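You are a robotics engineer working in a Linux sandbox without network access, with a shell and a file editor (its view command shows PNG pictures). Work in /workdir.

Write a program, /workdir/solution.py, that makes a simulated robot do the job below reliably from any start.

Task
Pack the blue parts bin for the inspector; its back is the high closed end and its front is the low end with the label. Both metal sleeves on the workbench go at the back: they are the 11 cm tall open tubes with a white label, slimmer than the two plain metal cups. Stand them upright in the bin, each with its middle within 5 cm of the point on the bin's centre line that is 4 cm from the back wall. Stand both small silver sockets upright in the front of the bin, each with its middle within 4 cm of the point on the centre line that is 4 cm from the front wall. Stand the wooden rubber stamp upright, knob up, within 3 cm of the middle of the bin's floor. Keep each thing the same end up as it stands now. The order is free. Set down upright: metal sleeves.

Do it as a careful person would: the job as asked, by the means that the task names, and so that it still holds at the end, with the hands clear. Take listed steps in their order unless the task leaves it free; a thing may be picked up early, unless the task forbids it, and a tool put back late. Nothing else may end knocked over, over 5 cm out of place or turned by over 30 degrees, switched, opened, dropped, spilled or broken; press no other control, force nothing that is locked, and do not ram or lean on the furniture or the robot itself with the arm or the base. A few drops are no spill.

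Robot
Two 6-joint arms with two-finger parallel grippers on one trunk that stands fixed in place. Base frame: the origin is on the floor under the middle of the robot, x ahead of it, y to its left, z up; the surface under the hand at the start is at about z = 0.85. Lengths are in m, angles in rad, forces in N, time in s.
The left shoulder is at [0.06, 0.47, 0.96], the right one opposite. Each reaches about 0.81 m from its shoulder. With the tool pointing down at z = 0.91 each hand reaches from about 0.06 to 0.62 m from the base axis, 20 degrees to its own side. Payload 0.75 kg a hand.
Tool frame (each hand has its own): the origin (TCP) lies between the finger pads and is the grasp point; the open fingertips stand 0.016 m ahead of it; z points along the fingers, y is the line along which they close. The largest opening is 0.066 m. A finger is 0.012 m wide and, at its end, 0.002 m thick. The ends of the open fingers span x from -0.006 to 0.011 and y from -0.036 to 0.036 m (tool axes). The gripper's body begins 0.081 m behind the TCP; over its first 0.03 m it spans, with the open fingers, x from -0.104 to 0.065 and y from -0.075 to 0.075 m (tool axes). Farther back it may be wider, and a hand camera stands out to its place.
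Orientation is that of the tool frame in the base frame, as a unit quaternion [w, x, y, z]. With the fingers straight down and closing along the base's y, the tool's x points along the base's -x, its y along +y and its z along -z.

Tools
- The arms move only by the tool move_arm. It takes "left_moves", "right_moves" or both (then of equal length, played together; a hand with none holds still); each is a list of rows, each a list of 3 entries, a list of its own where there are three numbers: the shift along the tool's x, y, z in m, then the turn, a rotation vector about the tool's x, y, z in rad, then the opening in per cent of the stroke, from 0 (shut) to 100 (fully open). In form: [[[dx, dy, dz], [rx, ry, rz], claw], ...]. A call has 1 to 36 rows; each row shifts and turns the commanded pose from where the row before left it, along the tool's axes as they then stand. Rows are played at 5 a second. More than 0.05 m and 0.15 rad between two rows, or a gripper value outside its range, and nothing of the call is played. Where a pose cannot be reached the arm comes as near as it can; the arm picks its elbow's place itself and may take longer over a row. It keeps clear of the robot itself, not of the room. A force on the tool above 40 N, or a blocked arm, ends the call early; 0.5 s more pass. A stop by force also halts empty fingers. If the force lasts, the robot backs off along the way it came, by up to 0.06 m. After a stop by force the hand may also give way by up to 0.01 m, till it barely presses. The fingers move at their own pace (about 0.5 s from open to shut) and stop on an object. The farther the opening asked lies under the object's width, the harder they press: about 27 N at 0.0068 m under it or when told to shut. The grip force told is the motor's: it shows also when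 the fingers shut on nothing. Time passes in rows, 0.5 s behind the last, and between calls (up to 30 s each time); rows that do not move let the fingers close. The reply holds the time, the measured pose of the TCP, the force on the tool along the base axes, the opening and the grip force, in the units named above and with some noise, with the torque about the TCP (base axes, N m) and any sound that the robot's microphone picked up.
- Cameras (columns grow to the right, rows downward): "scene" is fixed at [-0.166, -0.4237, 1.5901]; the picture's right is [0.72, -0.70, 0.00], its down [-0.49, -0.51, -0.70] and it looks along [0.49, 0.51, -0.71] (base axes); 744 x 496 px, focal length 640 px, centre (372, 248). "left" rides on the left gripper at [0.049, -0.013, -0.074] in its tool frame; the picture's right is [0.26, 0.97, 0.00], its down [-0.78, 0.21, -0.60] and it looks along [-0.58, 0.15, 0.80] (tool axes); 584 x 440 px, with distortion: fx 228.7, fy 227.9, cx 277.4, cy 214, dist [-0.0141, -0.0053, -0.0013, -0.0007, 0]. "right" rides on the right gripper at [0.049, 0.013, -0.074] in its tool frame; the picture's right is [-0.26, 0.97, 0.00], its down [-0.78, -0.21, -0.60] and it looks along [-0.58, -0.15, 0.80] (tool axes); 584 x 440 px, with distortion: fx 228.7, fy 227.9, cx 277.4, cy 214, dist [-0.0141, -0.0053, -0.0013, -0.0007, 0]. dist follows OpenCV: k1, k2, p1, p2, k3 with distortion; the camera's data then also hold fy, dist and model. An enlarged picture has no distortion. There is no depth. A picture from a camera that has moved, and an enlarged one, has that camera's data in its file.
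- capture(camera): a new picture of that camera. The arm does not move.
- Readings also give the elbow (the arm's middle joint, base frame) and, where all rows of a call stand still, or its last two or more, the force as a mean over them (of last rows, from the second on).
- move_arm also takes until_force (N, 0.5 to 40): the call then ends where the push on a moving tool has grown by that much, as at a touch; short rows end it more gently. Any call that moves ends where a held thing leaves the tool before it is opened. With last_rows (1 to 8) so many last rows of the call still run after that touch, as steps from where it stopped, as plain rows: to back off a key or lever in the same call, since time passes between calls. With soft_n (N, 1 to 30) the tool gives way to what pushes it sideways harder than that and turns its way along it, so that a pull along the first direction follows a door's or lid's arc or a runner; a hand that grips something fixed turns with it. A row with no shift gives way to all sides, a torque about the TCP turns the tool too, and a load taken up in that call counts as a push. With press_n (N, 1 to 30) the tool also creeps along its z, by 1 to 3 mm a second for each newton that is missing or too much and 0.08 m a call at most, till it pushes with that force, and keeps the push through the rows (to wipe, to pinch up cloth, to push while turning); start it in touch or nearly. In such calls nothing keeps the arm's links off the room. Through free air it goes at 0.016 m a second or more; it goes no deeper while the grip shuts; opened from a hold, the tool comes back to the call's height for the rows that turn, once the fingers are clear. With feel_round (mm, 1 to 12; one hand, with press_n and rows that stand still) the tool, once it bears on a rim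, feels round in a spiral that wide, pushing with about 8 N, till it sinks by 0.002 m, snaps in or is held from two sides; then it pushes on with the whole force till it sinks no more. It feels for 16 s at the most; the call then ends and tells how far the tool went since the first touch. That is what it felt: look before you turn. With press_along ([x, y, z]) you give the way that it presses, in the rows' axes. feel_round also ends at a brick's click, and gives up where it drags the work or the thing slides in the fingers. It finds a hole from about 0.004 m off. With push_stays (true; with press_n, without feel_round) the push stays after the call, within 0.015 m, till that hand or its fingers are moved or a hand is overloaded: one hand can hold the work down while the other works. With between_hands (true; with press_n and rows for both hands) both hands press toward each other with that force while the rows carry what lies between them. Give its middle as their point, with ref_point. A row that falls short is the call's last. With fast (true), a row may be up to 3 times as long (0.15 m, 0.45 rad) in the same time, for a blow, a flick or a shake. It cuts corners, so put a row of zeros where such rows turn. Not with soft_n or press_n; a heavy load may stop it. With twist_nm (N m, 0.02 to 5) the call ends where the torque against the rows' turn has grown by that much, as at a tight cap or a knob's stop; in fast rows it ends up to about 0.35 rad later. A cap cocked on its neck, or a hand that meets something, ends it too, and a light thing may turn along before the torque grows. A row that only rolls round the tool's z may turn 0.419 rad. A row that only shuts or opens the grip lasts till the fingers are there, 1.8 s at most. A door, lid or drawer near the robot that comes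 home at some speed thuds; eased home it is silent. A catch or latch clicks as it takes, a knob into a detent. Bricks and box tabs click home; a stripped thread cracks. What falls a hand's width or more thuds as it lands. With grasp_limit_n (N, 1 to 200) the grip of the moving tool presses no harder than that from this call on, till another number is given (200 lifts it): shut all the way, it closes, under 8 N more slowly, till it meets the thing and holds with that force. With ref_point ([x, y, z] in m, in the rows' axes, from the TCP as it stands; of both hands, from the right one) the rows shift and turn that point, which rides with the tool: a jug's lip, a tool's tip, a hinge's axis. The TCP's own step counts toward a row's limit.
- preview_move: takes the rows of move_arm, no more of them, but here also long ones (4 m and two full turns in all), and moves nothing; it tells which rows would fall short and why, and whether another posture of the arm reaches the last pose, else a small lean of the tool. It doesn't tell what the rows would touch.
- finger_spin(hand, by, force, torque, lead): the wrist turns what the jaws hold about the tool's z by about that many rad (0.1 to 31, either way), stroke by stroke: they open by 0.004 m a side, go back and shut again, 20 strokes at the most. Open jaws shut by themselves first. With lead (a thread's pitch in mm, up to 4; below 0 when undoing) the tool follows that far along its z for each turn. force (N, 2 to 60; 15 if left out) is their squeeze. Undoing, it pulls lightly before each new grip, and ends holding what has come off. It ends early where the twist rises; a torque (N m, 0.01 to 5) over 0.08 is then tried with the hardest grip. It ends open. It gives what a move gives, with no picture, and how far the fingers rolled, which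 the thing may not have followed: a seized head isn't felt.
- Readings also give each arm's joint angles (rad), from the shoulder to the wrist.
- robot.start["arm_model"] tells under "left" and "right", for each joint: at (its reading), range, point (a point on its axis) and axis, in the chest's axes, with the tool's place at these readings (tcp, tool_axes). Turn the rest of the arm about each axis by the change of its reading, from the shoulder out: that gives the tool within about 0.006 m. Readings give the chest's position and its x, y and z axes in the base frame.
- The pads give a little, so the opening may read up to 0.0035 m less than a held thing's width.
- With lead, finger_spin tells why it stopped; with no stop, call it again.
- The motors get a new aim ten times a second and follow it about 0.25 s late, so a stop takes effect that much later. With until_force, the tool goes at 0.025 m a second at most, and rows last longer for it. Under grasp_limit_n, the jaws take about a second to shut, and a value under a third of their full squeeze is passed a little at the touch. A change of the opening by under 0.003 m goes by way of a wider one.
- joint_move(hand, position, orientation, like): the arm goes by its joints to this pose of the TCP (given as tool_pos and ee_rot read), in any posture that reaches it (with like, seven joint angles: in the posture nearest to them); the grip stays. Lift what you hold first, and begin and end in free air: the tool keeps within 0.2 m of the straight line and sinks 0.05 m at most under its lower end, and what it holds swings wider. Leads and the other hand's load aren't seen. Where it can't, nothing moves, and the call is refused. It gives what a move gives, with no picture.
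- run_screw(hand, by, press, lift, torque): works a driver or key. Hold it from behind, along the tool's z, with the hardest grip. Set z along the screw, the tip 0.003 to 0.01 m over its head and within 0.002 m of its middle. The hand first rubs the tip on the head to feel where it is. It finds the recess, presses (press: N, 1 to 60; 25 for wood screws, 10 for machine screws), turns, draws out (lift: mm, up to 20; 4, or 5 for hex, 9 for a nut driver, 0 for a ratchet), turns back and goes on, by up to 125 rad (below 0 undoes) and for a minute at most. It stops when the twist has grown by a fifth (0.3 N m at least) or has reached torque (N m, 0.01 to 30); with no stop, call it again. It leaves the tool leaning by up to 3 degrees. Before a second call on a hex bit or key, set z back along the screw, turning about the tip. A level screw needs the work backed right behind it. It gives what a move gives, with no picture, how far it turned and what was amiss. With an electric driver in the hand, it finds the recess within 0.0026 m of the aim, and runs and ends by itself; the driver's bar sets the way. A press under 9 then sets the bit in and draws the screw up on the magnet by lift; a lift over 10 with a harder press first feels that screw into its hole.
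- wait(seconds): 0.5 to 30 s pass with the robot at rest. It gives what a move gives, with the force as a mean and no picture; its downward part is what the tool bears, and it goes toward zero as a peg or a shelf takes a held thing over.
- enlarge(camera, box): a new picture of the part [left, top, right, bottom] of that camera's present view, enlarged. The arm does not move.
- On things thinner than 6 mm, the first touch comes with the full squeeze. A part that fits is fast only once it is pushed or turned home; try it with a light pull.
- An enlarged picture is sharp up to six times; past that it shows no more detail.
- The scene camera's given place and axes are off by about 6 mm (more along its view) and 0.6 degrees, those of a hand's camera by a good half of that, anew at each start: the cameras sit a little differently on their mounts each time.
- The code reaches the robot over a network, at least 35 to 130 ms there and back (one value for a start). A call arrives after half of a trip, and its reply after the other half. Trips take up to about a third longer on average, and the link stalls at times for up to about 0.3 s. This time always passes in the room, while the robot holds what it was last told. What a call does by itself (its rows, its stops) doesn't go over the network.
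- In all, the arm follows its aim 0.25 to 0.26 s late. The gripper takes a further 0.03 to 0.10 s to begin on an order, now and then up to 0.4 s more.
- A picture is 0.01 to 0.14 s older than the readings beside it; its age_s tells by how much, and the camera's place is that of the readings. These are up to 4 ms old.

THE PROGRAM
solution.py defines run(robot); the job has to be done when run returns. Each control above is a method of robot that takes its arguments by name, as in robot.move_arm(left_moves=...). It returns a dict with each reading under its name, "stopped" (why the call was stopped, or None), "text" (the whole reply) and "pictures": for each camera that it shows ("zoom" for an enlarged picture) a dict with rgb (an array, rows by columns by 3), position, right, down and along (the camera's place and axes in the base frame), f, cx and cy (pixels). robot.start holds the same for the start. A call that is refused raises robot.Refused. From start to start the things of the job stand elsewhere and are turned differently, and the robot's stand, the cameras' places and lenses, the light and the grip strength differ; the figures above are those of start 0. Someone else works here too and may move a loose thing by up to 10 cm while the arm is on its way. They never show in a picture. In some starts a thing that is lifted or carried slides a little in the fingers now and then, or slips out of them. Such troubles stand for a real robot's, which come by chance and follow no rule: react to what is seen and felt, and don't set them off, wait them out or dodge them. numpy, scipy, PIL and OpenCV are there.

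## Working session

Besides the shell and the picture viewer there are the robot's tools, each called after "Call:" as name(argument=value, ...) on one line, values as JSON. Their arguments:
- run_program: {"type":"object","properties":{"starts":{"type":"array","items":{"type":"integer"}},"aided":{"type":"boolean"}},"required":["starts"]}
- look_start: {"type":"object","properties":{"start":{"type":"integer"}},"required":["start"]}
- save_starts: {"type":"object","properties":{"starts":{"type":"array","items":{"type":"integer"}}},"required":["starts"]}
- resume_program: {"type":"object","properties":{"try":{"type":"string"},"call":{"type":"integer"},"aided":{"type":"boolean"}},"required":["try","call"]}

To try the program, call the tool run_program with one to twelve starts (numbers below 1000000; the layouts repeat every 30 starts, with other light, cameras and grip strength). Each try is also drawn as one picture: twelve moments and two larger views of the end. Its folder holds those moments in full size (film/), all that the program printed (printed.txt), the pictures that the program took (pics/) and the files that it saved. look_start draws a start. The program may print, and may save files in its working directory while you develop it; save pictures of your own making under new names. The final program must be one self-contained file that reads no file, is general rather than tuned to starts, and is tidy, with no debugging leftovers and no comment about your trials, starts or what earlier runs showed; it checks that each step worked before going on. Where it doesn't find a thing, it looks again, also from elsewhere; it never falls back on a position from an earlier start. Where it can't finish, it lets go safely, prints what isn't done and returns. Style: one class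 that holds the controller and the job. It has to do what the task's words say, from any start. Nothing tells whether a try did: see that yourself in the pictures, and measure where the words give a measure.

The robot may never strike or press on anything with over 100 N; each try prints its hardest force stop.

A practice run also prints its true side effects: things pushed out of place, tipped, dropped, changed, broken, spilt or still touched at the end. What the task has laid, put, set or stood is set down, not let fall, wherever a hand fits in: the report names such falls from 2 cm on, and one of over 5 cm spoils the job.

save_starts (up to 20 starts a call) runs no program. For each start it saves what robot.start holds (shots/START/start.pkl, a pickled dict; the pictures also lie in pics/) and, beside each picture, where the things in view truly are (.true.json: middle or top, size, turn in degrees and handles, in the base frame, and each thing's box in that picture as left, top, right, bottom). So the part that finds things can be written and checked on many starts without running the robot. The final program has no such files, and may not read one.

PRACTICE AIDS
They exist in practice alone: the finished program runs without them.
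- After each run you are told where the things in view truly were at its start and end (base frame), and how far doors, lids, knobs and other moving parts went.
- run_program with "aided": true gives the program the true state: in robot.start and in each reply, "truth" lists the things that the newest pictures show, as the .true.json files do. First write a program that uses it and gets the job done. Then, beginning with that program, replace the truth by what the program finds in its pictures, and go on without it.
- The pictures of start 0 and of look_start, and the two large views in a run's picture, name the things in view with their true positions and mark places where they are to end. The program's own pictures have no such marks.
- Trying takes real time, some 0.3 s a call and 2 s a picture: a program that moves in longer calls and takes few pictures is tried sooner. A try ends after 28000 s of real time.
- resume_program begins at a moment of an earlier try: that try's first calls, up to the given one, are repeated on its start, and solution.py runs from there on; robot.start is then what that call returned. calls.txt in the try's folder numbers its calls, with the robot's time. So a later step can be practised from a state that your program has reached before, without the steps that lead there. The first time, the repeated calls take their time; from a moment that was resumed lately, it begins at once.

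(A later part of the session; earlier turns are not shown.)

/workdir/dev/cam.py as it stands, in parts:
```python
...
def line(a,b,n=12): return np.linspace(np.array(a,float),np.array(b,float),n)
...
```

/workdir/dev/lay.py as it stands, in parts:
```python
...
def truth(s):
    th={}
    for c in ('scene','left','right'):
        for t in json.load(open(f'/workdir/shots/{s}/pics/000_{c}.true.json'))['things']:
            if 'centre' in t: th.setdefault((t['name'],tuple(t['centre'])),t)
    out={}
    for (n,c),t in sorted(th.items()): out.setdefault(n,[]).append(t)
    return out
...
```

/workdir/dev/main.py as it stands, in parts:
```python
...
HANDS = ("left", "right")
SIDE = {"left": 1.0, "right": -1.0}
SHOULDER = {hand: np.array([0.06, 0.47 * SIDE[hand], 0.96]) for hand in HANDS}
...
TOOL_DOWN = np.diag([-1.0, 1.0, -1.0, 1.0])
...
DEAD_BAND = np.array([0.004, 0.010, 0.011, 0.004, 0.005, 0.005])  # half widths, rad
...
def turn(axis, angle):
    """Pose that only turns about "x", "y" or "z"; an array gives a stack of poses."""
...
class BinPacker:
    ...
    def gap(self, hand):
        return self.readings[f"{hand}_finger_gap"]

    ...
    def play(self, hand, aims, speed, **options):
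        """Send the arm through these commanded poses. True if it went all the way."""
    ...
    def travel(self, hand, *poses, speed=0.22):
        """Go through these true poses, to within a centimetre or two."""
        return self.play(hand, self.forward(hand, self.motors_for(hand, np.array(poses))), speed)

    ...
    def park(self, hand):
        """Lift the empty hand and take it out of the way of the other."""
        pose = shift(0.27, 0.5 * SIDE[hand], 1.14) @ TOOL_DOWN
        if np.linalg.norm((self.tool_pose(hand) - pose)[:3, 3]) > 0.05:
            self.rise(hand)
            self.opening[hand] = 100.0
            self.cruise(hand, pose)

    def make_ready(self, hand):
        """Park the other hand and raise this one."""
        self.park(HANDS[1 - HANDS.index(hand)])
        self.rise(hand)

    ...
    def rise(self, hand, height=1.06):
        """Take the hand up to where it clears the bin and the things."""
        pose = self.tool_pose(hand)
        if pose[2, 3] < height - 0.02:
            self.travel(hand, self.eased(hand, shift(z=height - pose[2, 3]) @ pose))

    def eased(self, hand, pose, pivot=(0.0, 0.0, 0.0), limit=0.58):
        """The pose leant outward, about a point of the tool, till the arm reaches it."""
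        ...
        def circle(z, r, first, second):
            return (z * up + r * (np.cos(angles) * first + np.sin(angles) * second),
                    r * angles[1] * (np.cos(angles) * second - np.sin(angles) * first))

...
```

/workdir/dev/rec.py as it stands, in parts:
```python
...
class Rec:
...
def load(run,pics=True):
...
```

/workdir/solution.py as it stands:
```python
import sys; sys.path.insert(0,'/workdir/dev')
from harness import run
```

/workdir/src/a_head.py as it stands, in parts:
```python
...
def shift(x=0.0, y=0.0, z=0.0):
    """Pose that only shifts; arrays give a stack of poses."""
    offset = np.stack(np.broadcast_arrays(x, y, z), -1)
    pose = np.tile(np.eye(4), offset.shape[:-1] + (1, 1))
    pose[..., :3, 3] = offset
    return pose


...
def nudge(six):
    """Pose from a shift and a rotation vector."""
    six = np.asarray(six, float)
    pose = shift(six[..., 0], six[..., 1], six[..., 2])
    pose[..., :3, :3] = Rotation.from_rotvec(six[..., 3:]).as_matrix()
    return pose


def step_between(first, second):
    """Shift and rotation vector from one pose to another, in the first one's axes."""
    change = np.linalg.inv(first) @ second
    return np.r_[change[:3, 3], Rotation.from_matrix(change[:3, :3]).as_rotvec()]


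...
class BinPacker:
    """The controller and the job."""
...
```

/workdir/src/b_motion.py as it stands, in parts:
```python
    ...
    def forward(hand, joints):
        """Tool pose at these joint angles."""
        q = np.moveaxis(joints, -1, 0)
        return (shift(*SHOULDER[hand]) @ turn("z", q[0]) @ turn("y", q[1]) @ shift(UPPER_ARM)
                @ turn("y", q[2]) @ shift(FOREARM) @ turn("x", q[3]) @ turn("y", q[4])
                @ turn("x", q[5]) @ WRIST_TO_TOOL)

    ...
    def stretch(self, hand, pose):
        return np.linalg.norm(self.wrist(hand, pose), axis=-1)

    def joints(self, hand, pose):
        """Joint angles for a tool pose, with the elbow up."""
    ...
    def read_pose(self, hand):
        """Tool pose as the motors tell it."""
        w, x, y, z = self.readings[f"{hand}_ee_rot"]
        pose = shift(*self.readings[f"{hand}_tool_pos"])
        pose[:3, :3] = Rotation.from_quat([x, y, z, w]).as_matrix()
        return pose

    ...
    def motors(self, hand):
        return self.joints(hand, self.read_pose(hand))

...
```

```bash
cd /workdir && cut -c1-230 runs/010_start0/log.txt | head -105
```

```text
[44 t73] survey 20 64 71 91 63 62 64 54 83 84 90 36 69 69 68 74 77 88 86 89 bin (382,-75,-14)
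[44 t73] accept True housing(604,168,995) err(-2,-0,0) T0 20 0.56 0.25 0.22 0.20 0.20
[44 t73] accept True sleeve(319,-234,905) err(0,0,0) T0 20 0.77 0.66 0.43 0.38 0.32
[44 t73] accept True sleeve(406,86,905) err(-2,0,0) T0 20 0.77 0.66 0.43 0.38 0.32
[44 t73] accept True cup(539,381,910) err(-1,3,-0) T0 20 0.60 0.46 0.36 0.31 0.31
[44 t73] accept True cup(650,398,910) err(109,20,-0) T0 20 0.60 0.46 0.36 0.31 0.31
[44 t73] accept True stamp(306,174,889) err(-0,-0,0) T0 20 0.61 0.24 0.10 0.09 0.09
[44 t73] accept True socket(302,89,864) err(-0,1,0) T0 20 0.78 0.62 0.38 0.30 0.27
[44 t73] accept True socket(298,-326,864) err(1,0,0) T0 20 0.78 0.62 0.38 0.30 0.27
[44 t73] PLAN socket left cost 3.9 pitch 12 to bin(-66,-7) up 1
[47 t98]  review 0.51 socket(305,89,864) err(3,1,0) T0
[50 t102] **  lower False 0.1 (-0,1,29) [6.3, -12.0, 2.6]
[50 t102] ** take failed socket
[51 t103] PLAN socket left cost 3.9 pitch 12 to bin(-66,-7) up 1
[54 t106]  review 0.58 socket(305,90,864) err(3,2,0) T0
[56 t109]  lower True 0.1 (-1,1,3) [1.9, -2.5, 7.1]
[57 t109]  review 0.50 socket(303,90,864) err(1,2,0) T0
[59 t112]  lower True 0.04 (0,-0,-0) [1.4, -2.8, 6.8]
[60 t112]  review 0.55 socket(304,86,864) err(2,-2,0) T0
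[69 t121]  lower True 0 (-3,2,-2) [8.4, -13.4, -3.9]
[70 t122]  gap 0 -> 16.2 [8.4, -13.4, -3.9] foot 0 tilt 0
[77 t139] **  in hand (-3,1,1) 9 deg socket(315,-74,1036) tilt13 err(-0,-1,1) T13
[77 t139]  bin True 0.86 [64] (1,1,-5)
[77 t139]  review 0.72 stamp(305,174,889) err(-2,-2,0) T0
[77 t139] replan socket left cost 6.0 pitch 11 to bin(-56,-7) up 1
[92 t158] **  lower False 0.035 (1,3,-12) [13.0, -25.9, 2.1]
[92 t158] ** put failed socket
[95 t160]  in hand (-1,0,0) 1 deg socket(327,-76,1011) tilt12 err(-1,-1,0) T13
[95 t160]  bin True 0.85 [54] (-1,-1,-1)
[95 t160]  review 0.74 stamp(306,172,889) err(-1,-3,0) T0
[95 t160] replan socket left cost 7.5 pitch 11 to bin(-56,-7) up 1
[104 t173]  lower True 0.035 (-1,1,-2) [-14.1, 25.4, -3.6]
[105 t173]  in hand (0,1,-0) 0 deg socket(325,-79,900) tilt3 err(1,-0,-1) T3
[107 t176]  lower True 0.008 (-1,1,-3) [1.6, -1.4, 4.7]
[110 t178]  gap 33 -> 33.1 [0.5, -3.6, 9.9] foot 4 tilt 2
[114 t183]  review 0.72 socket(326,-83,868) err(-1,-2,0) T0
[115 t185] PLAN socket right cost 0.9 pitch -9 to bin(-56,21) up 1
[119 t193]  review 0.70 sleeve(319,-235,905) err(1,-2,0) T0 | 0.75 socket(297,-327,864) err(1,-2,0) T0
[121 t196]  lower True 0.1 (-0,1,-1) [-0.8, 1.6, 7.2]
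[122 t196]  review 0.69 socket(298,-328,864) err(3,-3,0) T0
[124 t199]  lower True 0.04 (-1,1,-1) [0.6, 0.8, 6.5]
[125 t199]  review 0.01 socket(299,-324,864) err(27,-60,0) T0
[125 t199] ** lost socket(298,-328,864) err(26,-64,0) T0
[125 t199] ** take failed socket
[131 t209]  review 0.79 sleeve(318,-233,905) err(1,-0,0) T0
[131 t209] accept True socket(275,-268,864) err(2,-4,0) T0 2 0.70 0.31 0.28 0.22 0.19
[131 t209] ** find_again True socket(275,-268,864) err(2,-4,0) T0
[131 t209] PLAN socket right cost 1.7 pitch -14 to bin(-56,28) up 1
[133 t212]  review 0.75 sleeve(318,-236,905) err(0,-3,0) T0 | 0.77 socket(274,-267,864) err(2,-4,0) T0
[135 t215]  lower True 0.1 (1,1,-0) [-1.1, 1.5, 5.7]
[136 t215]  review 0.72 sleeve(319,-235,905) err(1,-2,0) T0 | 0.73 socket(274,-267,864) err(2,-4,0) T0
[138 t218]  lower True 0.04 (1,1,1) [2.0, -0.9, 5.7]
[139 t218]  review 0.70 socket(274,-267,864) err(2,-3,0) T0
[148 t227]  lower True 0 (-2,-1,-2) [7.4, 4.4, -6.1]
[149 t229]  gap 0 -> 16.1 [7.4, 4.4, -6.1] foot 0 tilt 0
[155 t236]  in hand (-1,2,0) 0 deg socket(326,-47,1034) err(-0,-2,0) T0
[155 t236]  bin True 0.78 [45] (-0,0,8)
[155 t236]  review 0.76 socket(327,-81,868) err(1,0,0) T0
[155 t236] replan socket right cost 1.3 pitch -14 to bin(-56,28) up 1
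[169 t251]  lower True 0.035 (-0,0,-0) [2.6, 2.3, 6.5]
[170 t251]  in hand (-1,-1,-0) 0 deg socket(325,-47,903) err(0,-1,1) T1
[174 t255]  lower True 0.008 (1,2,3) [1.8, 2.4, 4.7]
[177 t258]  gap 33 -> 33.2 [-4.1, -2.5, 7.4] foot 4 tilt 1
[181 t263]  review 0.73 socket(326,-83,868) err(-0,-2,0) T0 | 0.80 socket(326,-47,868) err(0,-2,0) T0
[182 t265] PLAN stamp left cost 3.0 pitch 22 to bin(-16,11) up 1
[186 t273]  review 0.76 sleeve(405,86,905) err(-1,0,0) T0 | 0.71 stamp(306,174,889) err(1,-1,0) T0
[190 t278]  lower True 0.1 (-2,-0,2) [1.7, 0.7, 6.7]
[191 t278]  review 0.71 stamp(305,175,889) err(-0,0,0) T0
[193 t281]  lower True 0.04 (-1,0,-0) [2.4, -0.1, 6.3]
[194 t281]  review 0.68 stamp(305,175,889) err(-0,0,0) T0
[205 t292]  lower True 0 (-1,1,-1) [9.9, -9.5, -0.7]
[206 t294]  gap 0 -> 29.6 [9.9, -9.5, -0.7] foot 0 tilt 0
[212 t301]  in hand (-1,-0,-0) 2 deg stamp(361,-56,1061) tilt10 err(0,0,-0) T10
[212 t301]  bin True 0.85 [76] (0,1,-5)
[212 t301]  review 0.67 sleeve(317,-235,905) err(-1,-3,0) T0
[212 t301] replan stamp left cost 3.9 pitch 22 to bin(-16,-11) up 1
[214 t303]  in hand (1,0,0) 0 deg stamp(362,-74,1061) tilt11 err(0,-2,-0) T11
[214 t303]  bin True 0.84 [80] (1,0,0)
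[214 t303]  review 0.75 sleeve(318,-233,905) err(-1,-1,0) T0
[214 t303] replan stamp left cost 4.1 pitch 22 to bin(-16,-11) up 1
[227 t318] **  lower False 0.035 (-0,1,-8) [6.5, -8.6, 4.3]
[227 t318] ** put failed stamp
[230 t321]  in hand (1,1,4) 3 deg stamp(365,-80,1041) tilt11 err(0,-0,1) T11
[230 t321]  bin True 0.85 [79] (-0,0,-1)
[230 t321]  review 0.77 sleeve(318,-233,905) err(-1,-1,0) T0
[230 t321] replan stamp left cost 4.7 pitch 21 to bin(-16,-11) up 1
[233 t325] **  lower False 0.035 (-4,10,119) [-0.1, -1.2, 3.4]
[233 t325] ** put failed stamp
[235 t326]  in hand (-1,-0,-0) 1 deg stamp(364,-77,1048) tilt13 err(-1,-2,1) T12
[235 t326]  bin True 0.88 [73] (-1,-0,0)
[235 t326]  review 0.77 sleeve(318,-234,905) err(-0,-2,0) T0
[235 t326] replan stamp left cost 5.1 pitch 21 to bin(-16,-11) up 1
[243 t335] **  lower False 0.035 (-3,8,87) [-5.2, 8.6, -2.6]
[243 t335] ** put failed stamp
  !! call 245 t 337.6 ['heard: thud']
[245 t338]  gap 48 -> 48.2 [9.1, -12.9, 0.7] foot 140 tilt 12
[246 t338]  review 0.76 sleeve(319,-230,905) err(1,2,0) T0 | 0.77 sleeve(406,84,905) err(-2,-3,0) T0 | 0.00 stamp(366,-85,893) err(-62,-22,23) T89 | 0.81 socket(326,-82,868) err(-1,-2,0) T0 | 0.76 socket(325,-44,868) err(-1,-1,0) 
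[246 t338] ** lost stamp(366,-85,893) err(-62,-22,23) T89
[254 t352]  review 0.86 sleeve(321,-234,905) err(3,-2,0) T0 | 0.78 socket(327,-83,868) err(0,-3,0) T0 | 0.75 socket(326,-46,868) err(0,-3,0) T0
[254 t352] accept False stamp(366,-85,893) err(-62,-22,23) T89 3 0.34 0.14 0.07 0.00 0.00
[261 t366]  review 0.86 sleeve(321,-234,905) err(3,-2,0) T0 | 0.64 sleeve(408,88,905) err(0,1,0) T0 | 0.75 socket(327,-82,868) err(0,-2,0) T0 | 0.73 socket(326,-46,868) err(0,-3,0) T0
[261 t366] accept False stamp(366,-85,893) err(-62,-22,23) T89 6 0.18 0.14 0.09 0.07 0.07
[278 t390]  review 0.83 sleeve(318,-235,905) err(-0,-3,0) T0 | 0.71 sleeve(407,87,905) err(-1,-0,0) T0 | 0.76 socket(327,-82,868) err(-0,-2,0) T0 | 0.75 socket(326,-46,868) err(-0,-3,0) T0
[278 t390] accept False stamp(366,-85,893) err(-62,-22,23) T89 14 0.16 0.10 0.10 0.09 0.08
[278 t390] ** find_again False stamp(366,-85,893) err(-62,-22,23) T89
```

```bash
cd /workdir && cat > dev/jl.py <<'EOF'
from off import *
def jl(run):
    L=load(run,False); b=BinPacker(SimpleNamespace(start=L[0][2])); out=[]
    for i,(n,kw,r) in enumerate(L):
        if n!='move_arm': continue
        h='left' if 'left_moves' in kw else 'right'; q0=b.motors(h); a0=b.joints(h,b.aim[h]); b.readings=r; A=[]
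        for row in kw[h+'_moves']: b.aim[h]=b.aim[h]@nudge(np.r_[row[0],row[1]]); A.append(b.joints(h,b.aim[h]))
        out.append(SimpleNamespace(i=i,h=h,q0=q0,a0=a0,q=b.motors(h),a=A[-1],A=np.array(A),n=len(A),t=r['time'],st=b.stretch(h,b.aim[h]),e=(b.read_pose(h)-b.aim[h])[:3,3],p=b.read_pose(h)[:3,3],f=np.array(r[h+'_wrist_force']),gap=b.gap(h),J=np.array(r[h+'_joint angles'])))
        if r['stopped'] or 'out of reach' in r['text']: b.aim[h]=b.read_pose(h)
    return out
if __name__=='__main__':
    f=lambda v:' '.join('%4.0f'%(1e3*x) for x in v)
    for c in jl(sys.argv[1]):
        if int(sys.argv[2])<=c.i<=int(sys.argv[3]): print('%3d %s n%2d st%.3f'%(c.i,c.h[0],c.n,c.st),'da',f(c.a-c.a0),'| dq',f(c.q-c.q0),'| a-q',f(c.a-c.q),'| e',f(c.e),'z%.0f'%(c.p[2]*1e3))
EOF
python dev/jl.py runs/010_start0 45 112
```

```text
 45 r n 8 st0.436 da -558 -113   18 -422  467  -96 | dq -575  -94    8 -402  463 -106 | a-q   19  -10    8  -18   -1   20 | e    3   -1    0 z1140
 46 l n33 st0.496 da -1209  619 -319   93 -502 2508 | dq -1234  597 -307  117 -499 2482 | a-q   -2   17  -12   -3    1    7 | e   -0    4    4 z1049
 48 l n 5 st0.479 da   11   28   95   -1  -96    2 | dq   11   26   78   -5  -90    9 | a-q   -2   19    5    1   -5    0 | e    0    1   10 z1014
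 49 l n 2 st0.484 da  -16    2  -27    3   -6  -17 | dq  -15    7  -17    4   -4  -15 | a-q   -4   14   -5   -0   -7   -1 | e   -0    4    4 z1016
 50 l n 2 st0.478 da   15  -26   34   -1   -1   18 | dq    8   -1   24   -0   -9   12 | a-q    3  -11    5   -1    1    5 | e   -0   -2   -3 z1009
 51 l n 2 st0.497 da   -4   -0 -108   -2  104    2 | dq   -4   -1  -83    2   95    2 | a-q    3  -11  -20   -5   10    5 | e   -1    1  -11 z1034
 52 l n 1 st0.508 da   -3   10  -65    3   75    4 | dq   -1   -0  -63    2   69    3 | a-q    1   -0  -22   -4   16    7 | e   -0    1   -7 z1052
 53 l n 2 st0.497 da    3  -10   65   -3  -75   -4 | dq   -1   -0   41    1  -55   -1 | a-q    5  -10    2   -7   -4    3 | e   -0   -1   -4 z1041
 55 l n 3 st0.480 da   15   -5   95  -13 -102  -15 | dq   16    1   80  -20  -92   -8 | a-q    4  -16   16   -1  -14   -4 | e   -0   -3   -2 z1016
 56 l n 5 st0.460 da  -16   34  106   27 -120  -11 | dq  -12    1  115   30 -127  -16 | a-q    0   16    6   -4   -6    1 | e    1    0    9 z983
 58 l n 4 st0.446 da   -0   41   71  -11 -101  -13 | dq   -1   43   67  -11  -99  -13 | a-q    1   14   10   -4   -8    1 | e    1   -1   10 z945
 59 l n 3 st0.436 da    1   28   50   21  -77  -11 | dq    1   29   49   15  -77   -9 | a-q    1   13   12    2   -8   -1 | e    1   -3    9 z920
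 61 l n 2 st0.435 da   -3   26    4    2  -29   -9 | dq    0   25    9    3  -31   -6 | a-q   -2   15    7    1   -6   -3 | e    1   -1    8 z907
 62 l n 1 st0.440 da   -3    1  -27   -1   12   -3 | dq   -4    3  -14    6    8   -7 | a-q   -1   13   -6   -6   -1    1 | e    0    2    4 z910
 63 l n 2 st0.434 da    1   -2   31  -15  -16   15 | dq   -1    3   13  -12   -9    8 | a-q    1    9   12   -9   -8    8 | e    2   -2    8 z905
 64 l n 2 st0.430 da   10   18   18   17  -41  -21 | dq   10    9   25    5  -43   -0 | a-q    1   18    5    3   -6  -12 | e    0   -2    9 z895
 65 l n 2 st0.428 da  -16   29   10    8  -35  -17 | dq  -16   35    5   19  -26  -37 | a-q   -0   12   11   -7  -14    8 | e    2   -1    8 z879
 66 l n 2 st0.427 da   15  -26    5  -19   -9   30 | dq   10    1    5  -17  -14   30 | a-q    5  -15   11   -8   -9    8 | e   -1   -1   -4 z877
 67 l n 1 st0.427 da  -10   -7   -0   15   15  -20 | dq   -4   -1    4    8   12  -11 | a-q   -1  -21    6   -1   -5   -1 | e    0    1   -8 z876
 68 l n 2 st0.432 da   10   -6  -26   -1  -16    1 | dq    3   -4  -15    3  -14   -5 | a-q    6  -23   -5   -6   -8    6 | e   -4    3  -12 z883
 69 l n 2 st0.425 da  -10   -2   33  -12   18   17 | dq   -1   -5   21  -15    7   19 | a-q   -3  -20    7   -3    2    3 | e    2   -0   -7 z878
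 70 l n 3 st0.425 da   -0   -0   -0    0    0   -0 | dq   -4   -1    2    3    1   -6 | a-q    1  -19    5   -6    1    9 | e    1   -0   -7 z878
 71 l n 3 st0.433 da   -0  -19  -38   -4   35    6 | dq    1  -16  -24   -6   32   14 | a-q    0  -22   -9   -3    4    0 | e   -1    3  -13 z891
 72 l n 3 st0.439 da   -1  -37  -27   -4   70    2 | dq   -1  -35  -34    0   79   -3 | a-q   -0  -24   -2   -7   -4    5 | e   -0    3  -11 z914
 73 l n 4 st0.450 da   -0  -44  -56  -11   97   19 | dq   -1  -46  -55  -13   97   14 | a-q    1  -23   -3   -6   -5   10 | e   -0    2  -11 z948
 74 l n 5 st0.496 da   -0  -30 -245   -5  303   30 | dq   -1  -34 -242   -4  302   34 | a-q    2  -19   -6   -7   -3    6 | e    0    0  -10 z1033
 75 l n36 st0.563 da  -30  327 -465 -161  -36 -4207 | dq  -25  304 -478 -164  -30 -4195 | a-q   -3    3    7   -4   -9   -6 | e    2    2    4 z1047
 76 l n 9 st0.580 da   -6  104 -170  -41   15 -1050 | dq   -8  101 -165  -37   12 -1048 | a-q   -1    6    2   -7   -6   -7 | e    1    2    4 z1049
 78 l n 3 st0.580 da   19   33    3   10  -39  142 | dq   15   33   -3   10  -33  126 | a-q    4    6    8   -8  -12    8 | e   -2    1    5 z1033
 79 l n 2 st0.577 da  -11   -0   28  -16   14    5 | dq   -5    5   18  -15   16   10 | a-q   -3    1   18   -9  -14    3 | e    3    1    6 z1022
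 80 l n 4 st0.580 da   10  -26  -34   15  -22  -15 | dq    6    1  -29    7  -14   -8 | a-q    1  -26   13   -1  -21   -4 | e   -1   -0  -13 z1034
 81 l n 5 st0.577 da  -12   42   39    1   17   15 | dq   -9   12   34    3    1    9 | a-q   -2    4   19   -3   -4    2 | e    3   -1    9 z1014
 82 l n 2 st0.580 da   12   10  -39  -10    7  -14 | dq    3   19  -42   -2   24  -14 | a-q    7   -5   22  -10  -21    2 | e   -2   -1    3 z1016
 83 l n 1 st0.576 da    1  -29   47    0  -21   20 | dq    2   -0   53   -2  -29   13 | a-q    6  -34   16   -8  -13    9 | e   -1   -2  -16 z998
 84 l n 3 st0.580 da   -1   -9  -50   10   22  -13 | dq    2   -2  -46    4   22   -2 | a-q    3  -41   12   -2  -12   -2 | e   -1   -3  -21 z1015
 85 l n 2 st0.577 da  -10   -7   40  -10  -19   -1 | dq   -6  -15   47   -3  -27   -7 | a-q   -1  -32    6   -8   -4    4 | e    3   -1  -18 z1009
 86 l n 4 st0.581 da   11   81  -51   11   30   20 | dq    5   43  -48    5   29   20 | a-q    5    6    3   -3   -4    4 | e   -2   -1    4 z999
 87 l n 3 st0.578 da  -10   18   41  -11  -19  -20 | dq   -3   13   44  -11  -25  -11 | a-q   -2   11    0   -3    2   -5 | e    2    1    7 z977
 88 l n 2 st0.582 da    1    5  -47   16   25    1 | dq   -1    7  -32   16   22   -3 | a-q   -1    9  -14   -3    5   -0 | e    0    2    1 z983
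 89 l n 5 st0.579 da    1   56   29  -15  -23   19 | dq   -1   62    2  -12  -13   12 | a-q    1    4   14   -5   -5    7 | e    1   -1    7 z946
 90 l n 4 st0.579 da   10   45    6   14  -13    1 | dq    7   41   12   13  -13    6 | a-q    4    8    7   -4   -5    1 | e   -1   -1    7 z917
 91 l n 2 st0.581 da  -13    4  -28  -15   -0  -15 | dq   -8   17  -42  -10   12   -9 | a-q   -1   -6   21   -9  -17   -5 | e    3    1    3 z921
 92 l n 2 st0.576 da   11  -34   58   11  -20   14 | dq    5    4   42    4  -11    5 | a-q    4  -43   37   -2  -26    5 | e   -1   -1  -14 z904
 93 l n 3 st0.580 da   -2 -189  -43   -2   13  -23 | dq    0 -199    5    0  -18  -20 | a-q    1  -32  -11   -4    5    2 | e    1   -2  -23 z1025
 94 l n 2 st0.580 da   -3    2    0   -1   19    0 | dq   -1   -1   -1    1   19   -0 | a-q   -0  -29  -10   -7    6    2 | e    2   -1  -21 z1025
 96 l n 2 st0.581 da  -13   -6   -9   -1    2   -9 | dq   -8    0  -27   -2   20   -3 | a-q   -5  -35    9   -5  -12   -4 | e    4    0  -19 z1033
 97 l n 5 st0.577 da   11   43   40   11  -23   -4 | dq    2   11   17    7  -18   -8 | a-q    3   -3   32   -1  -16   -0 | e   -1   -2    9 z1022
 98 l n 1 st0.577 da    1   12    2  -13   16   14 | dq   -0   13    6   -4    9    2 | a-q    4   -3   27  -10   -9   12 | e    1   -3    7 z1011
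 99 l n 2 st0.579 da    1   -1  -27   -0  -13    2 | dq    1    1  -15   -3   -5    7 | a-q    4   -5   15   -6  -18    8 | e   -2    0    1 z1016
100 l n 5 st0.577 da   -1   50   32   12   14   -1 | dq    2   39   41   14   -4    2 | a-q    1    7    6   -7    0    5 | e    1   -1    6 z978
101 l n 2 st0.581 da  -11   12  -53  -17    8  -13 | dq   -7   14  -47  -16   14  -10 | a-q   -3    4   -0   -9   -6    2 | e    3    3    2 z986
102 l n 2 st0.578 da   12   -2   38   15  -16   17 | dq    9    4   18    5  -10   20 | a-q    0   -2   19    1  -11   -1 | e    0   -1    5 z977
103 l n 4 st0.578 da  -13   51   -2    2   -2  -18 | dq   -9   40   12    5  -10  -17 | a-q   -4    9    5   -2   -3   -3 | e    3    1    7 z949
104 l n 4 st0.579 da   11   62  -14  -10   -5   23 | dq    4   62   -8   -5   -4   16 | a-q    3    9   -2   -7   -4    4 | e   -1    0    4 z914
106 l n 2 st0.580 da  -10   25   -7   11   -7  -12 | dq   -3   27  -13    4   -2   -5 | a-q   -4    6    4    1  -10   -3 | e    2    1    5 z902
107 l n 3 st0.578 da    1   18   28   -1  -14   14 | dq   -2   22    7    3  -10    6 | a-q   -1    2   26   -4  -14    4 | e    2   -2    9 z887
108 l n 1 st0.578 da   11    9   -1  -12  -10   -1 | dq    3    9   -2   -6   -2    3 | a-q    7    2   27  -10  -22    0 | e   -2   -3    9 z882
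109 l n 1 st0.578 da    0    5    1    9  -11  -14 | dq    3    0    2   -2  -18  -11 | a-q    5    7   26    2  -16   -3 | e   -1   -4   12 z882
110 l n 3 st0.578 da   -0    0    0    0    0    0 | dq    1   12    5    3   -2   -5 | a-q    4   -5   21   -2  -14    2 | e   -1   -2    3 z873
111 l n 5 st0.580 da  -11  -52  -28    1   30   20 | dq   -8   -2  -49    4   43   13 | a-q    0  -55   41   -5  -27   10 | e    1    0  -21 z889
112 l n 3 st0.575 da   12  -64   56   -3   -7  -16 | dq    9  -75   66   -3  -11    3 | a-q    4  -44   32   -5  -23   -8 | e   -1   -1  -17 z913
```

```bash
cd /workdir && cat > dev/t15.py <<'EOF'
from jl import *
W=330;H=220; im=np.full((H*4,W*6,3),255,np.uint8)
for r,(run,h) in enumerate([('runs/010_start0','left'),('runs/010_start0','right'),('runs/010_start3','left'),('runs/010_start3','right')]):
    C=[c for c in jl(run) if c.h==h]
    for j in range(6):
        for y in(-40,-20,0,20,40): cv2.line(im,(j*W,r*H+H//2-2*y),(j*W+W-10,r*H+H//2-2*y),(200,200,200) if y else (0,0,0))
        for c in C:
            d=(c.a-np.vstack([c.a0,c.A])[max(0,c.n-4)])[j]
            if abs(d)>.012 and abs((c.q-c.q0)[j])>.008:
                cv2.circle(im,(int(j*W+(c.st-.3)*1000),int(r*H+H/2-2e3*(c.a-c.q)[j])),2,((0,0,255) if d>0 else (255,0,0)) if abs(d)<.1 else ((0,160,255) if d>0 else (200,200,0)),-1)
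cv2.imwrite('dev/a.png',im)
EOF
python dev/t15.py
```

```text
(no output)
```

View /workdir/dev/a.png

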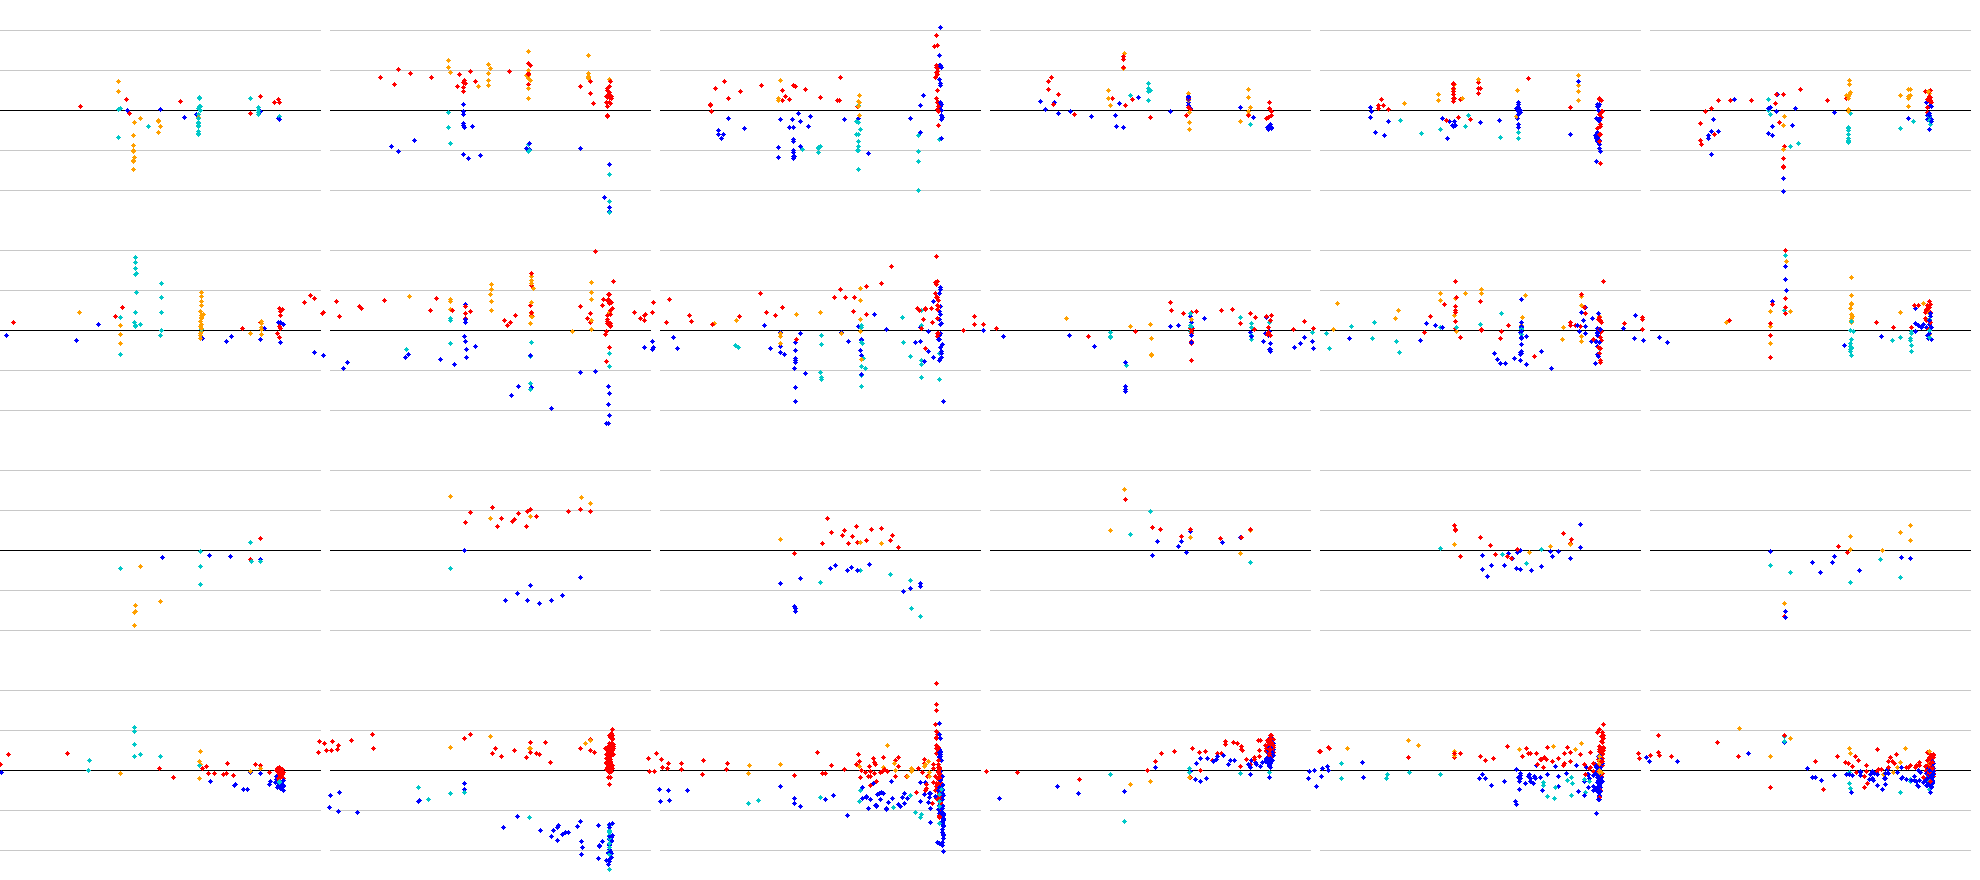

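```bash
cd /workdir && cat > dev/t16.py <<'EOF'
from jl import *
np.set_printoptions(precision=1)
for run in ('runs/010_start0','runs/010_start3','runs/008_start33'):
  for h in HANDS:
    C=[c for c in jl(run) if c.h==h]; J=np.array([c.J for c in C]); Q=np.array([c.q for c in C])
    X=np.c_[J,np.ones(len(J))]; W=np.linalg.lstsq(X,Q,rcond=None)[0]
    print(run,h,(X@W-Q).std(0)*1e3)
print(np.round(W,3).tolist())
L=load('runs/010_start0',False)
for i in (46,48,69,70): print({k:v for k,v in L[i][2].items() if k.startswith('left')})
print(L[47][2]['pictures']['left'],L[47][2].keys())
print(L[0][2]['arm_model']['left'])
EOF
python dev/t16.py
```

```text
runs/010_start0 left [0.7 1.  1.4 1.2 1.4 1.3]
runs/010_start0 right [0.8 1.  1.5 1.1 1.4 1.2]
runs/010_start3 left [0.7 0.8 1.6 1.  1.7 1.2]
runs/010_start3 right [0.7 1.1 2.  1.1 1.8 1.2]
runs/008_start33 left [0.6 0.8 0.9 0.9 1.1 1.2]
runs/008_start33 right [0.8 0.8 1.  1.5 1.3 2. ]
[[0.996, -0.002, -0.004, 0.001, -0.003, -0.005], [0.001, 0.999, 0.001, -0.0, -0.001, 0.002], [-0.0, 0.0, 0.0, 0.0, 0.0, 0.0], [0.0, -0.001, 1.0, 0.0, -0.001, -0.0], [0.012, 0.002, 0.022, 1.0, 0.008, -0.002], [-0.0, -0.001, -0.0, 0.001, 1.0, -0.001], [0.011, 0.003, 0.012, -0.001, 0.01, 1.002], [0.002, -1.371, -0.193, -0.001, 0.001, 0.004]]
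{'left_tool_pos': [0.2925, 0.0887, 1.0487], 'left_ee_rot': [0.039, 0.952, -0.283, 0.107], 'left_wrist_force': [-7.1, 13.5, -5.8], 'left_ft_torque': [0.08, 0.14, 0.05], 'left_finger_gap': 0.0329, 'left_finger_force': 0.0, 'left_joint angles': [1.065, 0.155, 0.0, 1.428, -0.096, 1.351, -2.642], 'left_elbow': [0.1109, 0.3774, 1.2436], "left joints allow a turn about the tool's z of": [0.349, -5.585]}
{'left_tool_pos': [0.297, 0.0884, 1.0138], 'left_ee_rot': [0.035, 0.952, -0.286, 0.1], 'left_wrist_force': [0.8, -2.2, 6.9], 'left_ft_torque': [0.31, 0.13, 0.05], 'left_finger_gap': 0.0329, 'left_finger_force': 0.1, 'left_joint angles': [1.054, 0.182, 0.0, 1.508, -0.094, 1.258, -2.651], 'left_elbow': [0.1174, 0.3731, 1.2424], "left joints allow a turn about the tool's z of": [0.349, -5.585]}
{'left_tool_pos': [0.2927, 0.0848, 0.8781], 'left_ee_rot': [0.037, 0.952, -0.287, 0.099], 'left_wrist_force': [8.4, -13.4, -3.9], 'left_ft_torque': [0.05, -0.01, 0.0], 'left_finger_gap': 0.0329, 'left_finger_force': 0.0, 'left_joint angles': [1.065, 0.325, 0.0, 1.777, -0.113, 0.846, -2.597], 'left_elbow': [0.1367, 0.3337, 1.2253], "left joints allow a turn about the tool's z of": [0.349, -5.585]}
{'left_tool_pos': [0.2912, 0.0847, 0.878], 'left_ee_rot': [0.036, 0.952, -0.287, 0.099], 'left_wrist_force': [5.7, -8.7, 0.2], 'left_mean force': [6.3, -10.07, -0.79], 'left_ft_torque': [-0.27, -0.07, -0.02], 'left_finger_gap': 0.0162, 'left_finger_force': 27.4, 'left_joint angles': [1.068, 0.325, 0.0, 1.778, -0.115, 0.848, -2.592], 'left_elbow': [0.1327, 0.3369, 1.2251], "left joints allow a turn about the tool's z of": [0.349, -5.585]}
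{'position': array([0.3, 0.1, 1.1]), 'right': array([-0.3, -0.9,  0.1]), 'down': array([-0.9,  0.3,  0.4]), 'along': array([-0.4,  0.1, -0.9]), 'f': 228.7, 'cx': 277.4, 'cy': 214.0, 'fy': 227.9, 'dist': array([-0., -0., -0., -0.,  0.]), 'model': 'radial', 'age_s': 0.032, 'file': 'runs/010_start0/pics/060_left.png'} dict_keys(['stopped', 'text', 'taken', 'truth', 'pictures'])
{'at': [0.92188, 0.37856, 0.0, 1.10148, 0.0007, 1.67552, 0.91944], 'range': [[-3.05433, 3.05433], [-1.81514, 1.22173], [0.0, 0.0], [0.03491, 3.10669], [-3.05433, 3.05433], [-1.8326, 2.19911], [-3.05433, 3.05433]], 'point': [[0.06, 0.47, -0.048], [0.06, 0.47, 0.0], [0.06, 0.47, 0.0], [0.1604, 0.3376, 0.2568], [0.2808, 0.1789, 0.2749], [0.341, 0.0996, 0.284], [0.34, 0.1007, 0.1793]], 'axis': [[0.0, 0.0, -1.0], [0.7967, 0.6043, 0.0], [0.0, 0.0, 0.0], [0.7967, 0.6043, 0.0], [-0.6018, 0.7935, -0.0908], [0.7968, 0.6043, -0.0006], [0.0089, -0.0107, 0.9999]], 'slides': [False, False, False, False, False, False, False], 'tcp': [0.3393, 0.1017, 0.0843], 'tool_axes': [[-1.0, 0.0017, 0.0081], [0.0018, 0.9999, 0.0106], [-0.0081, 0.0107, -0.9999]]}
```

```bash
cd /workdir && cat > dev/t16.py <<'EOF'
from jl import *
from scipy.optimize import least_squares
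np.set_printoptions(precision=1)
def data(run,h):
    L=load(run,False); b=BinPacker(SimpleNamespace(start=L[0][2])); C=[]
    for c in jl(run):
        if c.h!=h: continue
        r=L[c.i][2]
        if r['stopped'] or 'out of reach' in r['text']: break
        P=b.forward(h,c.q); Jm=np.array([np.kron(np.eye(2),P[:3,:3])@step_between(P,b.forward(h,c.q+1e-6*e))/1e-6 for e in np.eye(6)])
        c.tau=Jm@np.r_[c.f,r[h+'_ft_torque']]; C.append(c)
    A=b.forward(h,np.array([c.a for c in C])); Q=np.array([c.q for c in C]); T=np.array([c.tau for c in C]); A0=b.aim[h]
    def lag(x): return b.joints(h,A0@nudge(x)@np.linalg.inv(A0)@A)-Q
    def res(x): return (lag(x[:6])-T*x[6:]).ravel()
    s=least_squares(res,np.zeros(12),loss='soft_l1',f_scale=.003); x=s.x
    print(run,h,len(C),'D',x[:6]*1e3,'k',1/x[6:],'res',res(x).reshape(-1,6).std(0)*1e3,'lag',lag(x[:6]).std(0)*1e3, 'nominal',step_between(A0,shift(*A0[:3,3])@TOOL_DOWN)[3:]*1e3)
    for c,l in zip(C,lag(x[:6])): c.l=l; c.tl=c.tau*x[6:]
    return C
if __name__=='__main__':
  for run in ('runs/010_start3','runs/008_start33','runs/010_start0'):
    for h in HANDS[::-1]: C=data(run,h)
  f=lambda v:' '.join('%4.0f'%(1e3*x) for x in v)
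  for c in C:
    if 75<=c.i<=112: print(c.i,'n%2d'%c.n,'da',f(c.a-c.a0),'| dq',f(c.q-c.q0),'| lag',f(c.l),'| tau',f(c.tau/10))
EOF
python dev/t16.py
```

```text
runs/010_start3 right 84 D [ 0.3  0.2 -3.4 -9.5 -9.3  3.2] k [-309.4 -457.4 -801.6 -445.3 3068.4 -103.9] res [ 2.9 19.   6.7  4.5  5.5  4.6] lag [ 3.2 19.8  8.2  4.6  5.7  4.6] nominal [-6. -6.  2.]
runs/010_start3 left 49 D [ 0.6  1.2 -8.3 17.8 -5.5  0.2] k [ -254.5 -1180.7  -457.6  -141.5  1235.    -23.1] res [ 3.4 17.5  5.9  4.8  5.5  5.7] lag [ 3.9 18.3 12.   5.1  5.9  6. ] nominal [16. -6.  0.]
runs/008_start33 right 107 D [-1.1 -0.2 -0.7 -4.7  6.5 -2.4] k [-184.9 -221.6 -519.  -377.4  752.7  -58.3] res [ 2.8 11.7  6.3  4.4  6.8  5.4] lag [ 3.6 15.2  8.8  4.5  7.1  5.4] nominal [-6. -4. -0.]
runs/008_start33 left 34 D [ 0.9  0.6 -3.4  6.7 -2.6 -0.1] k [ -258.6  -301.9  -377.8 -3130.1   455.8   -37.9] res [2.6 7.5 6.5 4.2 5.8 5.6] lag [ 3.1 12.1 11.9  4.2  6.3  5.7] nominal [14. -6. -2.]
runs/010_start0 right 120 D [-0.6  0.6 -3.5 -6.2 -8.2 -0.2] k [ -815.9  -606.5  -512.8  -173.4 77630.2   -33.7] res [ 3.7 15.2  8.8  4.   6.4  5.5] lag [ 3.8 15.8 10.9  4.2  6.4  5.7] nominal [-6. -6.  2.]
runs/010_start0 left 168 D [ -0.4  -0.3  -6.4  15.  -10.   -0.7] k [ -539.8  -610.3  -438.2  -279.5 -3925.9   -18.1] res [ 3.9 17.5 10.6  4.5  7.9  6.4] lag [ 4.1 18.1 12.3  4.5  7.9  6.8] nominal [10. -8. -2.]
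75 n36 da  -30  327 -465 -161  -36 -4207 | dq  -25  304 -478 -164  -30 -4195 | lag   -3   -5   -1   -2   -9   -6 | tau  -30  366  697   21  467    6
76 n 9 da   -6  104 -170  -41   15 -1050 | dq   -8  101 -165  -37   12 -1048 | lag   -1   -1  -10   -5   -5   -8 | tau  -24  387  710   30  546    3
78 n 3 da   19   33    3   10  -39  142 | dq   15   33   -3   10  -33  126 | lag    4   -1   -5   -6  -10    8 | tau  -51  120  426  -12  411   -6
79 n 2 da  -11   -0   28  -16   14    5 | dq   -5    5   18  -15   16   10 | lag   -3   -7    5   -6  -12    3 | tau  -21  174  446   19  366    0
80 n 4 da   10  -26  -34   15  -22  -15 | dq    6    1  -29    7  -14   -8 | lag    1  -34    1    1  -19   -5 | tau  -80  380  428    6  277    5
81 n 5 da  -12   42   39    1   17   15 | dq   -9   12   34    3    1    9 | lag   -2   -3    6   -0   -2    1 | tau   51 -398 -279    0  -73   -4
82 n 2 da   12   10  -39  -10    7  -14 | dq    3   19  -42   -2   24  -14 | lag    7  -12    9   -8  -18    2 | tau  -80  333  695    9  559   10
83 n 1 da    1  -29   47    0  -21   20 | dq    2   -0   53   -2  -29   13 | lag    6  -41    4   -6  -11    9 | tau    7 -182 -664  -15 -582   -1
84 n 3 da   -1   -9  -50   10   22  -13 | dq    2   -2  -46    4   22   -2 | lag    3  -48   -0    0  -10   -3 | tau   -6  473  287    9   37    4
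85 n 2 da  -10   -7   40  -10  -19   -1 | dq   -6  -15   47   -3  -27   -7 | lag   -1  -39   -6   -6   -3    3 | tau   66 -218 -717    8 -616   10
86 n 4 da   11   81  -51   11   30   20 | dq    5   43  -48    5   29   20 | lag    5   -1  -12   -1   -1    3 | tau  -53  335  700    5  561   -8
87 n 3 da  -10   18   41  -11  -19  -20 | dq   -3   13   44  -11  -25  -11 | lag   -2    4  -15   -1    5   -6 | tau   75 -308 -241   22  -74    3
88 n 2 da    1    5  -47   16   25    1 | dq   -1    7  -32   16   22   -3 | lag   -1    3  -30   -0    8   -1 | tau    7  388  724   24  552    3
89 n 5 da    1   56   29  -15  -23   19 | dq   -1   62    2  -12  -13   12 | lag    1   -2   -3   -3   -1    6 | tau  -53 -311 -285  -25 -120   -2
90 n 4 da   10   45    6   14  -13    1 | dq    7   41   12   13  -13    6 | lag    4    3  -11   -2   -0    0 | tau  -20   52  255   -4  249    0
91 n 2 da  -13    4  -28  -15   -0  -15 | dq   -8   17  -42  -10   12   -9 | lag   -1  -11    3   -7  -12   -6 | tau    7  388  724   41  566    7
92 n 2 da   11  -34   58   11  -20   14 | dq    5    4   42    4  -11    5 | lag    4  -49   20   -0  -21    4 | tau   32 -252 -648  -25 -538   -6
93 n 3 da   -2 -189  -43   -2   13  -23 | dq    0 -199    5    0  -18  -20 | lag    1  -40  -22   -2    7    1 | tau   17  392  257   15   49    4
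94 n 2 da   -3    2    0   -1   19    0 | dq   -1   -1   -1    1   19   -0 | lag   -0  -37  -22   -4    7    1 | tau   -8  369  220   12   21   -3
96 n 2 da  -13   -6   -9   -1    2   -9 | dq   -8    0  -27   -2   20   -3 | lag   -5  -42   -3   -2  -10   -5 | tau   55  417  281   43   77    5
97 n 5 da   11   43   40   11  -23   -4 | dq    2   11   17    7  -18   -8 | lag    3  -10   19    1  -14   -1 | tau  -28 -325 -271  -24  -97    1
98 n 1 da    1   12    2  -13   16   14 | dq   -0   13    6   -4    9    2 | lag    4  -10   14   -7   -7   11 | tau  -26 -279 -278  -14 -145   -1
99 n 2 da    1   -1  -27   -0  -13    2 | dq    1    1  -15   -3   -5    7 | lag    4  -12    2   -4  -15    7 | tau  -86  279  581    0  492   -2
100 n 5 da   -1   50   32   12   14   -1 | dq    2   39   41   14   -4    2 | lag    1    0   -9   -5    3    4 | tau  -88   29  223  -29  202   -2
101 n 2 da  -11   12  -53  -17    8  -13 | dq   -7   14  -47  -16   14  -10 | lag   -3   -2  -16   -6   -2    1 | tau  -12  359  701   34  546    6
102 n 2 da   12   -2   38   15  -16   17 | dq    9    4   18    5  -10   20 | lag    0   -8    4    3   -8   -2 | tau  -11 -296 -294  -28 -163   -8
103 n 4 da  -13   51   -2    2   -2  -18 | dq   -9   40   12    5  -10  -17 | lag   -4    4  -12    1    1   -3 | tau   72  -55  119   22  147    4
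104 n 4 da   11   62  -14  -10   -5   23 | dq    4   62   -8   -5   -4   16 | lag    4    4  -20   -4    1    3 | tau -113  344  716   -6  574   -0
106 n 2 da  -10   25   -7   11   -7  -12 | dq   -3   27  -13    4   -2   -5 | lag   -3    2  -15    3   -4   -4 | tau  -15  304  680   17  569    4
107 n 3 da    1   18   28   -1  -14   14 | dq   -2   22    7    3  -10    6 | lag   -0   -3    7   -1   -8    3 | tau   56 -289 -192    4  -47   -5
108 n 1 da   11    9   -1  -12  -10   -1 | dq    3    9   -2   -6   -2    3 | lag    8   -3    7   -8  -16   -1 | tau  -82  -98  169  -22  253   -1
109 n 1 da    0    5    1    9  -11  -14 | dq    3    0    2   -2  -18  -11 | lag    5    2    6    4  -10   -4 | tau  -79 -584 -367  -52  -60    5
110 n 3 da   -0    0    0    0    0    0 | dq    1   12    5    3   -2   -5 | lag    4   -9    1    1   -8    1 | tau -105  334  706  -14  555   -5
111 n 5 da  -11  -52  -28    1   30   20 | dq   -8   -2  -49    4   43   13 | lag    1  -60   23   -2  -22    9 | tau  -12  413  184   -0  -31   -4
112 n 3 da   12  -64   56   -3   -7  -16 | dq    9  -75   66   -3  -11    3 | lag    4  -50   16   -3  -19   -9 | tau   25 -217 -706   -6 -615    6
```

```bash
cd /workdir && cat > dev/ctl.py <<'EOF'
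import os,sys,pickle; os.environ['OMP_NUM_THREADS']='1'
from main import *
from rec import Rec
H=(.135,.1,.065,.04,.025,.012,.004,0,0)
def run(robot):
    s=int(os.getcwd().split('start')[-1]); sys.stdout=open('log.txt','w',1); R=Rec(robot); b=BinPacker(R)
    from lay import truth
    B=truth(s%30)['parts bin'][0]['centre']; out=[]
    for h in HANDS: b.park(h)
    for h in HANDS:
        b.make_ready(h); b.opening[h]=10.
        for x,y,z in ((.28,.52*SIDE[h],.89),(.42,.5*SIDE[h],.95),(B[0],B[1],.935),(B[0]+.03,B[1],.96)):
            d=np.array([x,y])-SHOULDER[h][:2]; P=b.eased(h,shift(x,y,z)@turn('z',np.arctan2(d[1],d[0]))@TOOL_DOWN,limit=.575)
            for name,gain,band,speed in (('g1',1,0,.05),('g.6',.6,0,.05),('g1slow',1,0,.02),('g.6slow',.6,0,.02),('band.4',.7,.4,.05),('band.4slow',.7,.4,.02)):
                b.travel(h,b.eased(h,shift(z=.165)@P)); goal=b.joints(h,b.aim[h]); lead=np.zeros(6); last=np.zeros(6); E=[]
                for k in H:
                    lead=lead+gain*(goal-b.motors(h)); T=b.eased(h,shift(z=k)@P); goal=b.joints(h,T); err=goal-b.motors(h)
                    way=np.where(abs(err)>DEAD_BAND/2,np.sign(err),last)
                    if k==H[0]: last=b.last_way[h]
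                    lead+=band*(way-last)*DEAD_BAND*[1,2,1,1,1,1]; last=way
                    b.play(h,[b.forward(h,goal+lead)],speed); E.append(np.r_[(b.read_pose(h)-T)[:3,3],b.motors(h)-goal])
                out.append((name,h,b.stretch(h,P),z,np.array(E)))
            b.rise(h,1.12)
    pickle.dump(out,open('ctl.pkl','wb'))
EOF
printf "import sys; sys.path.insert(0,'/workdir/dev')\nfrom ctl import run\n" > solution.py
```

```text
(no output)
```

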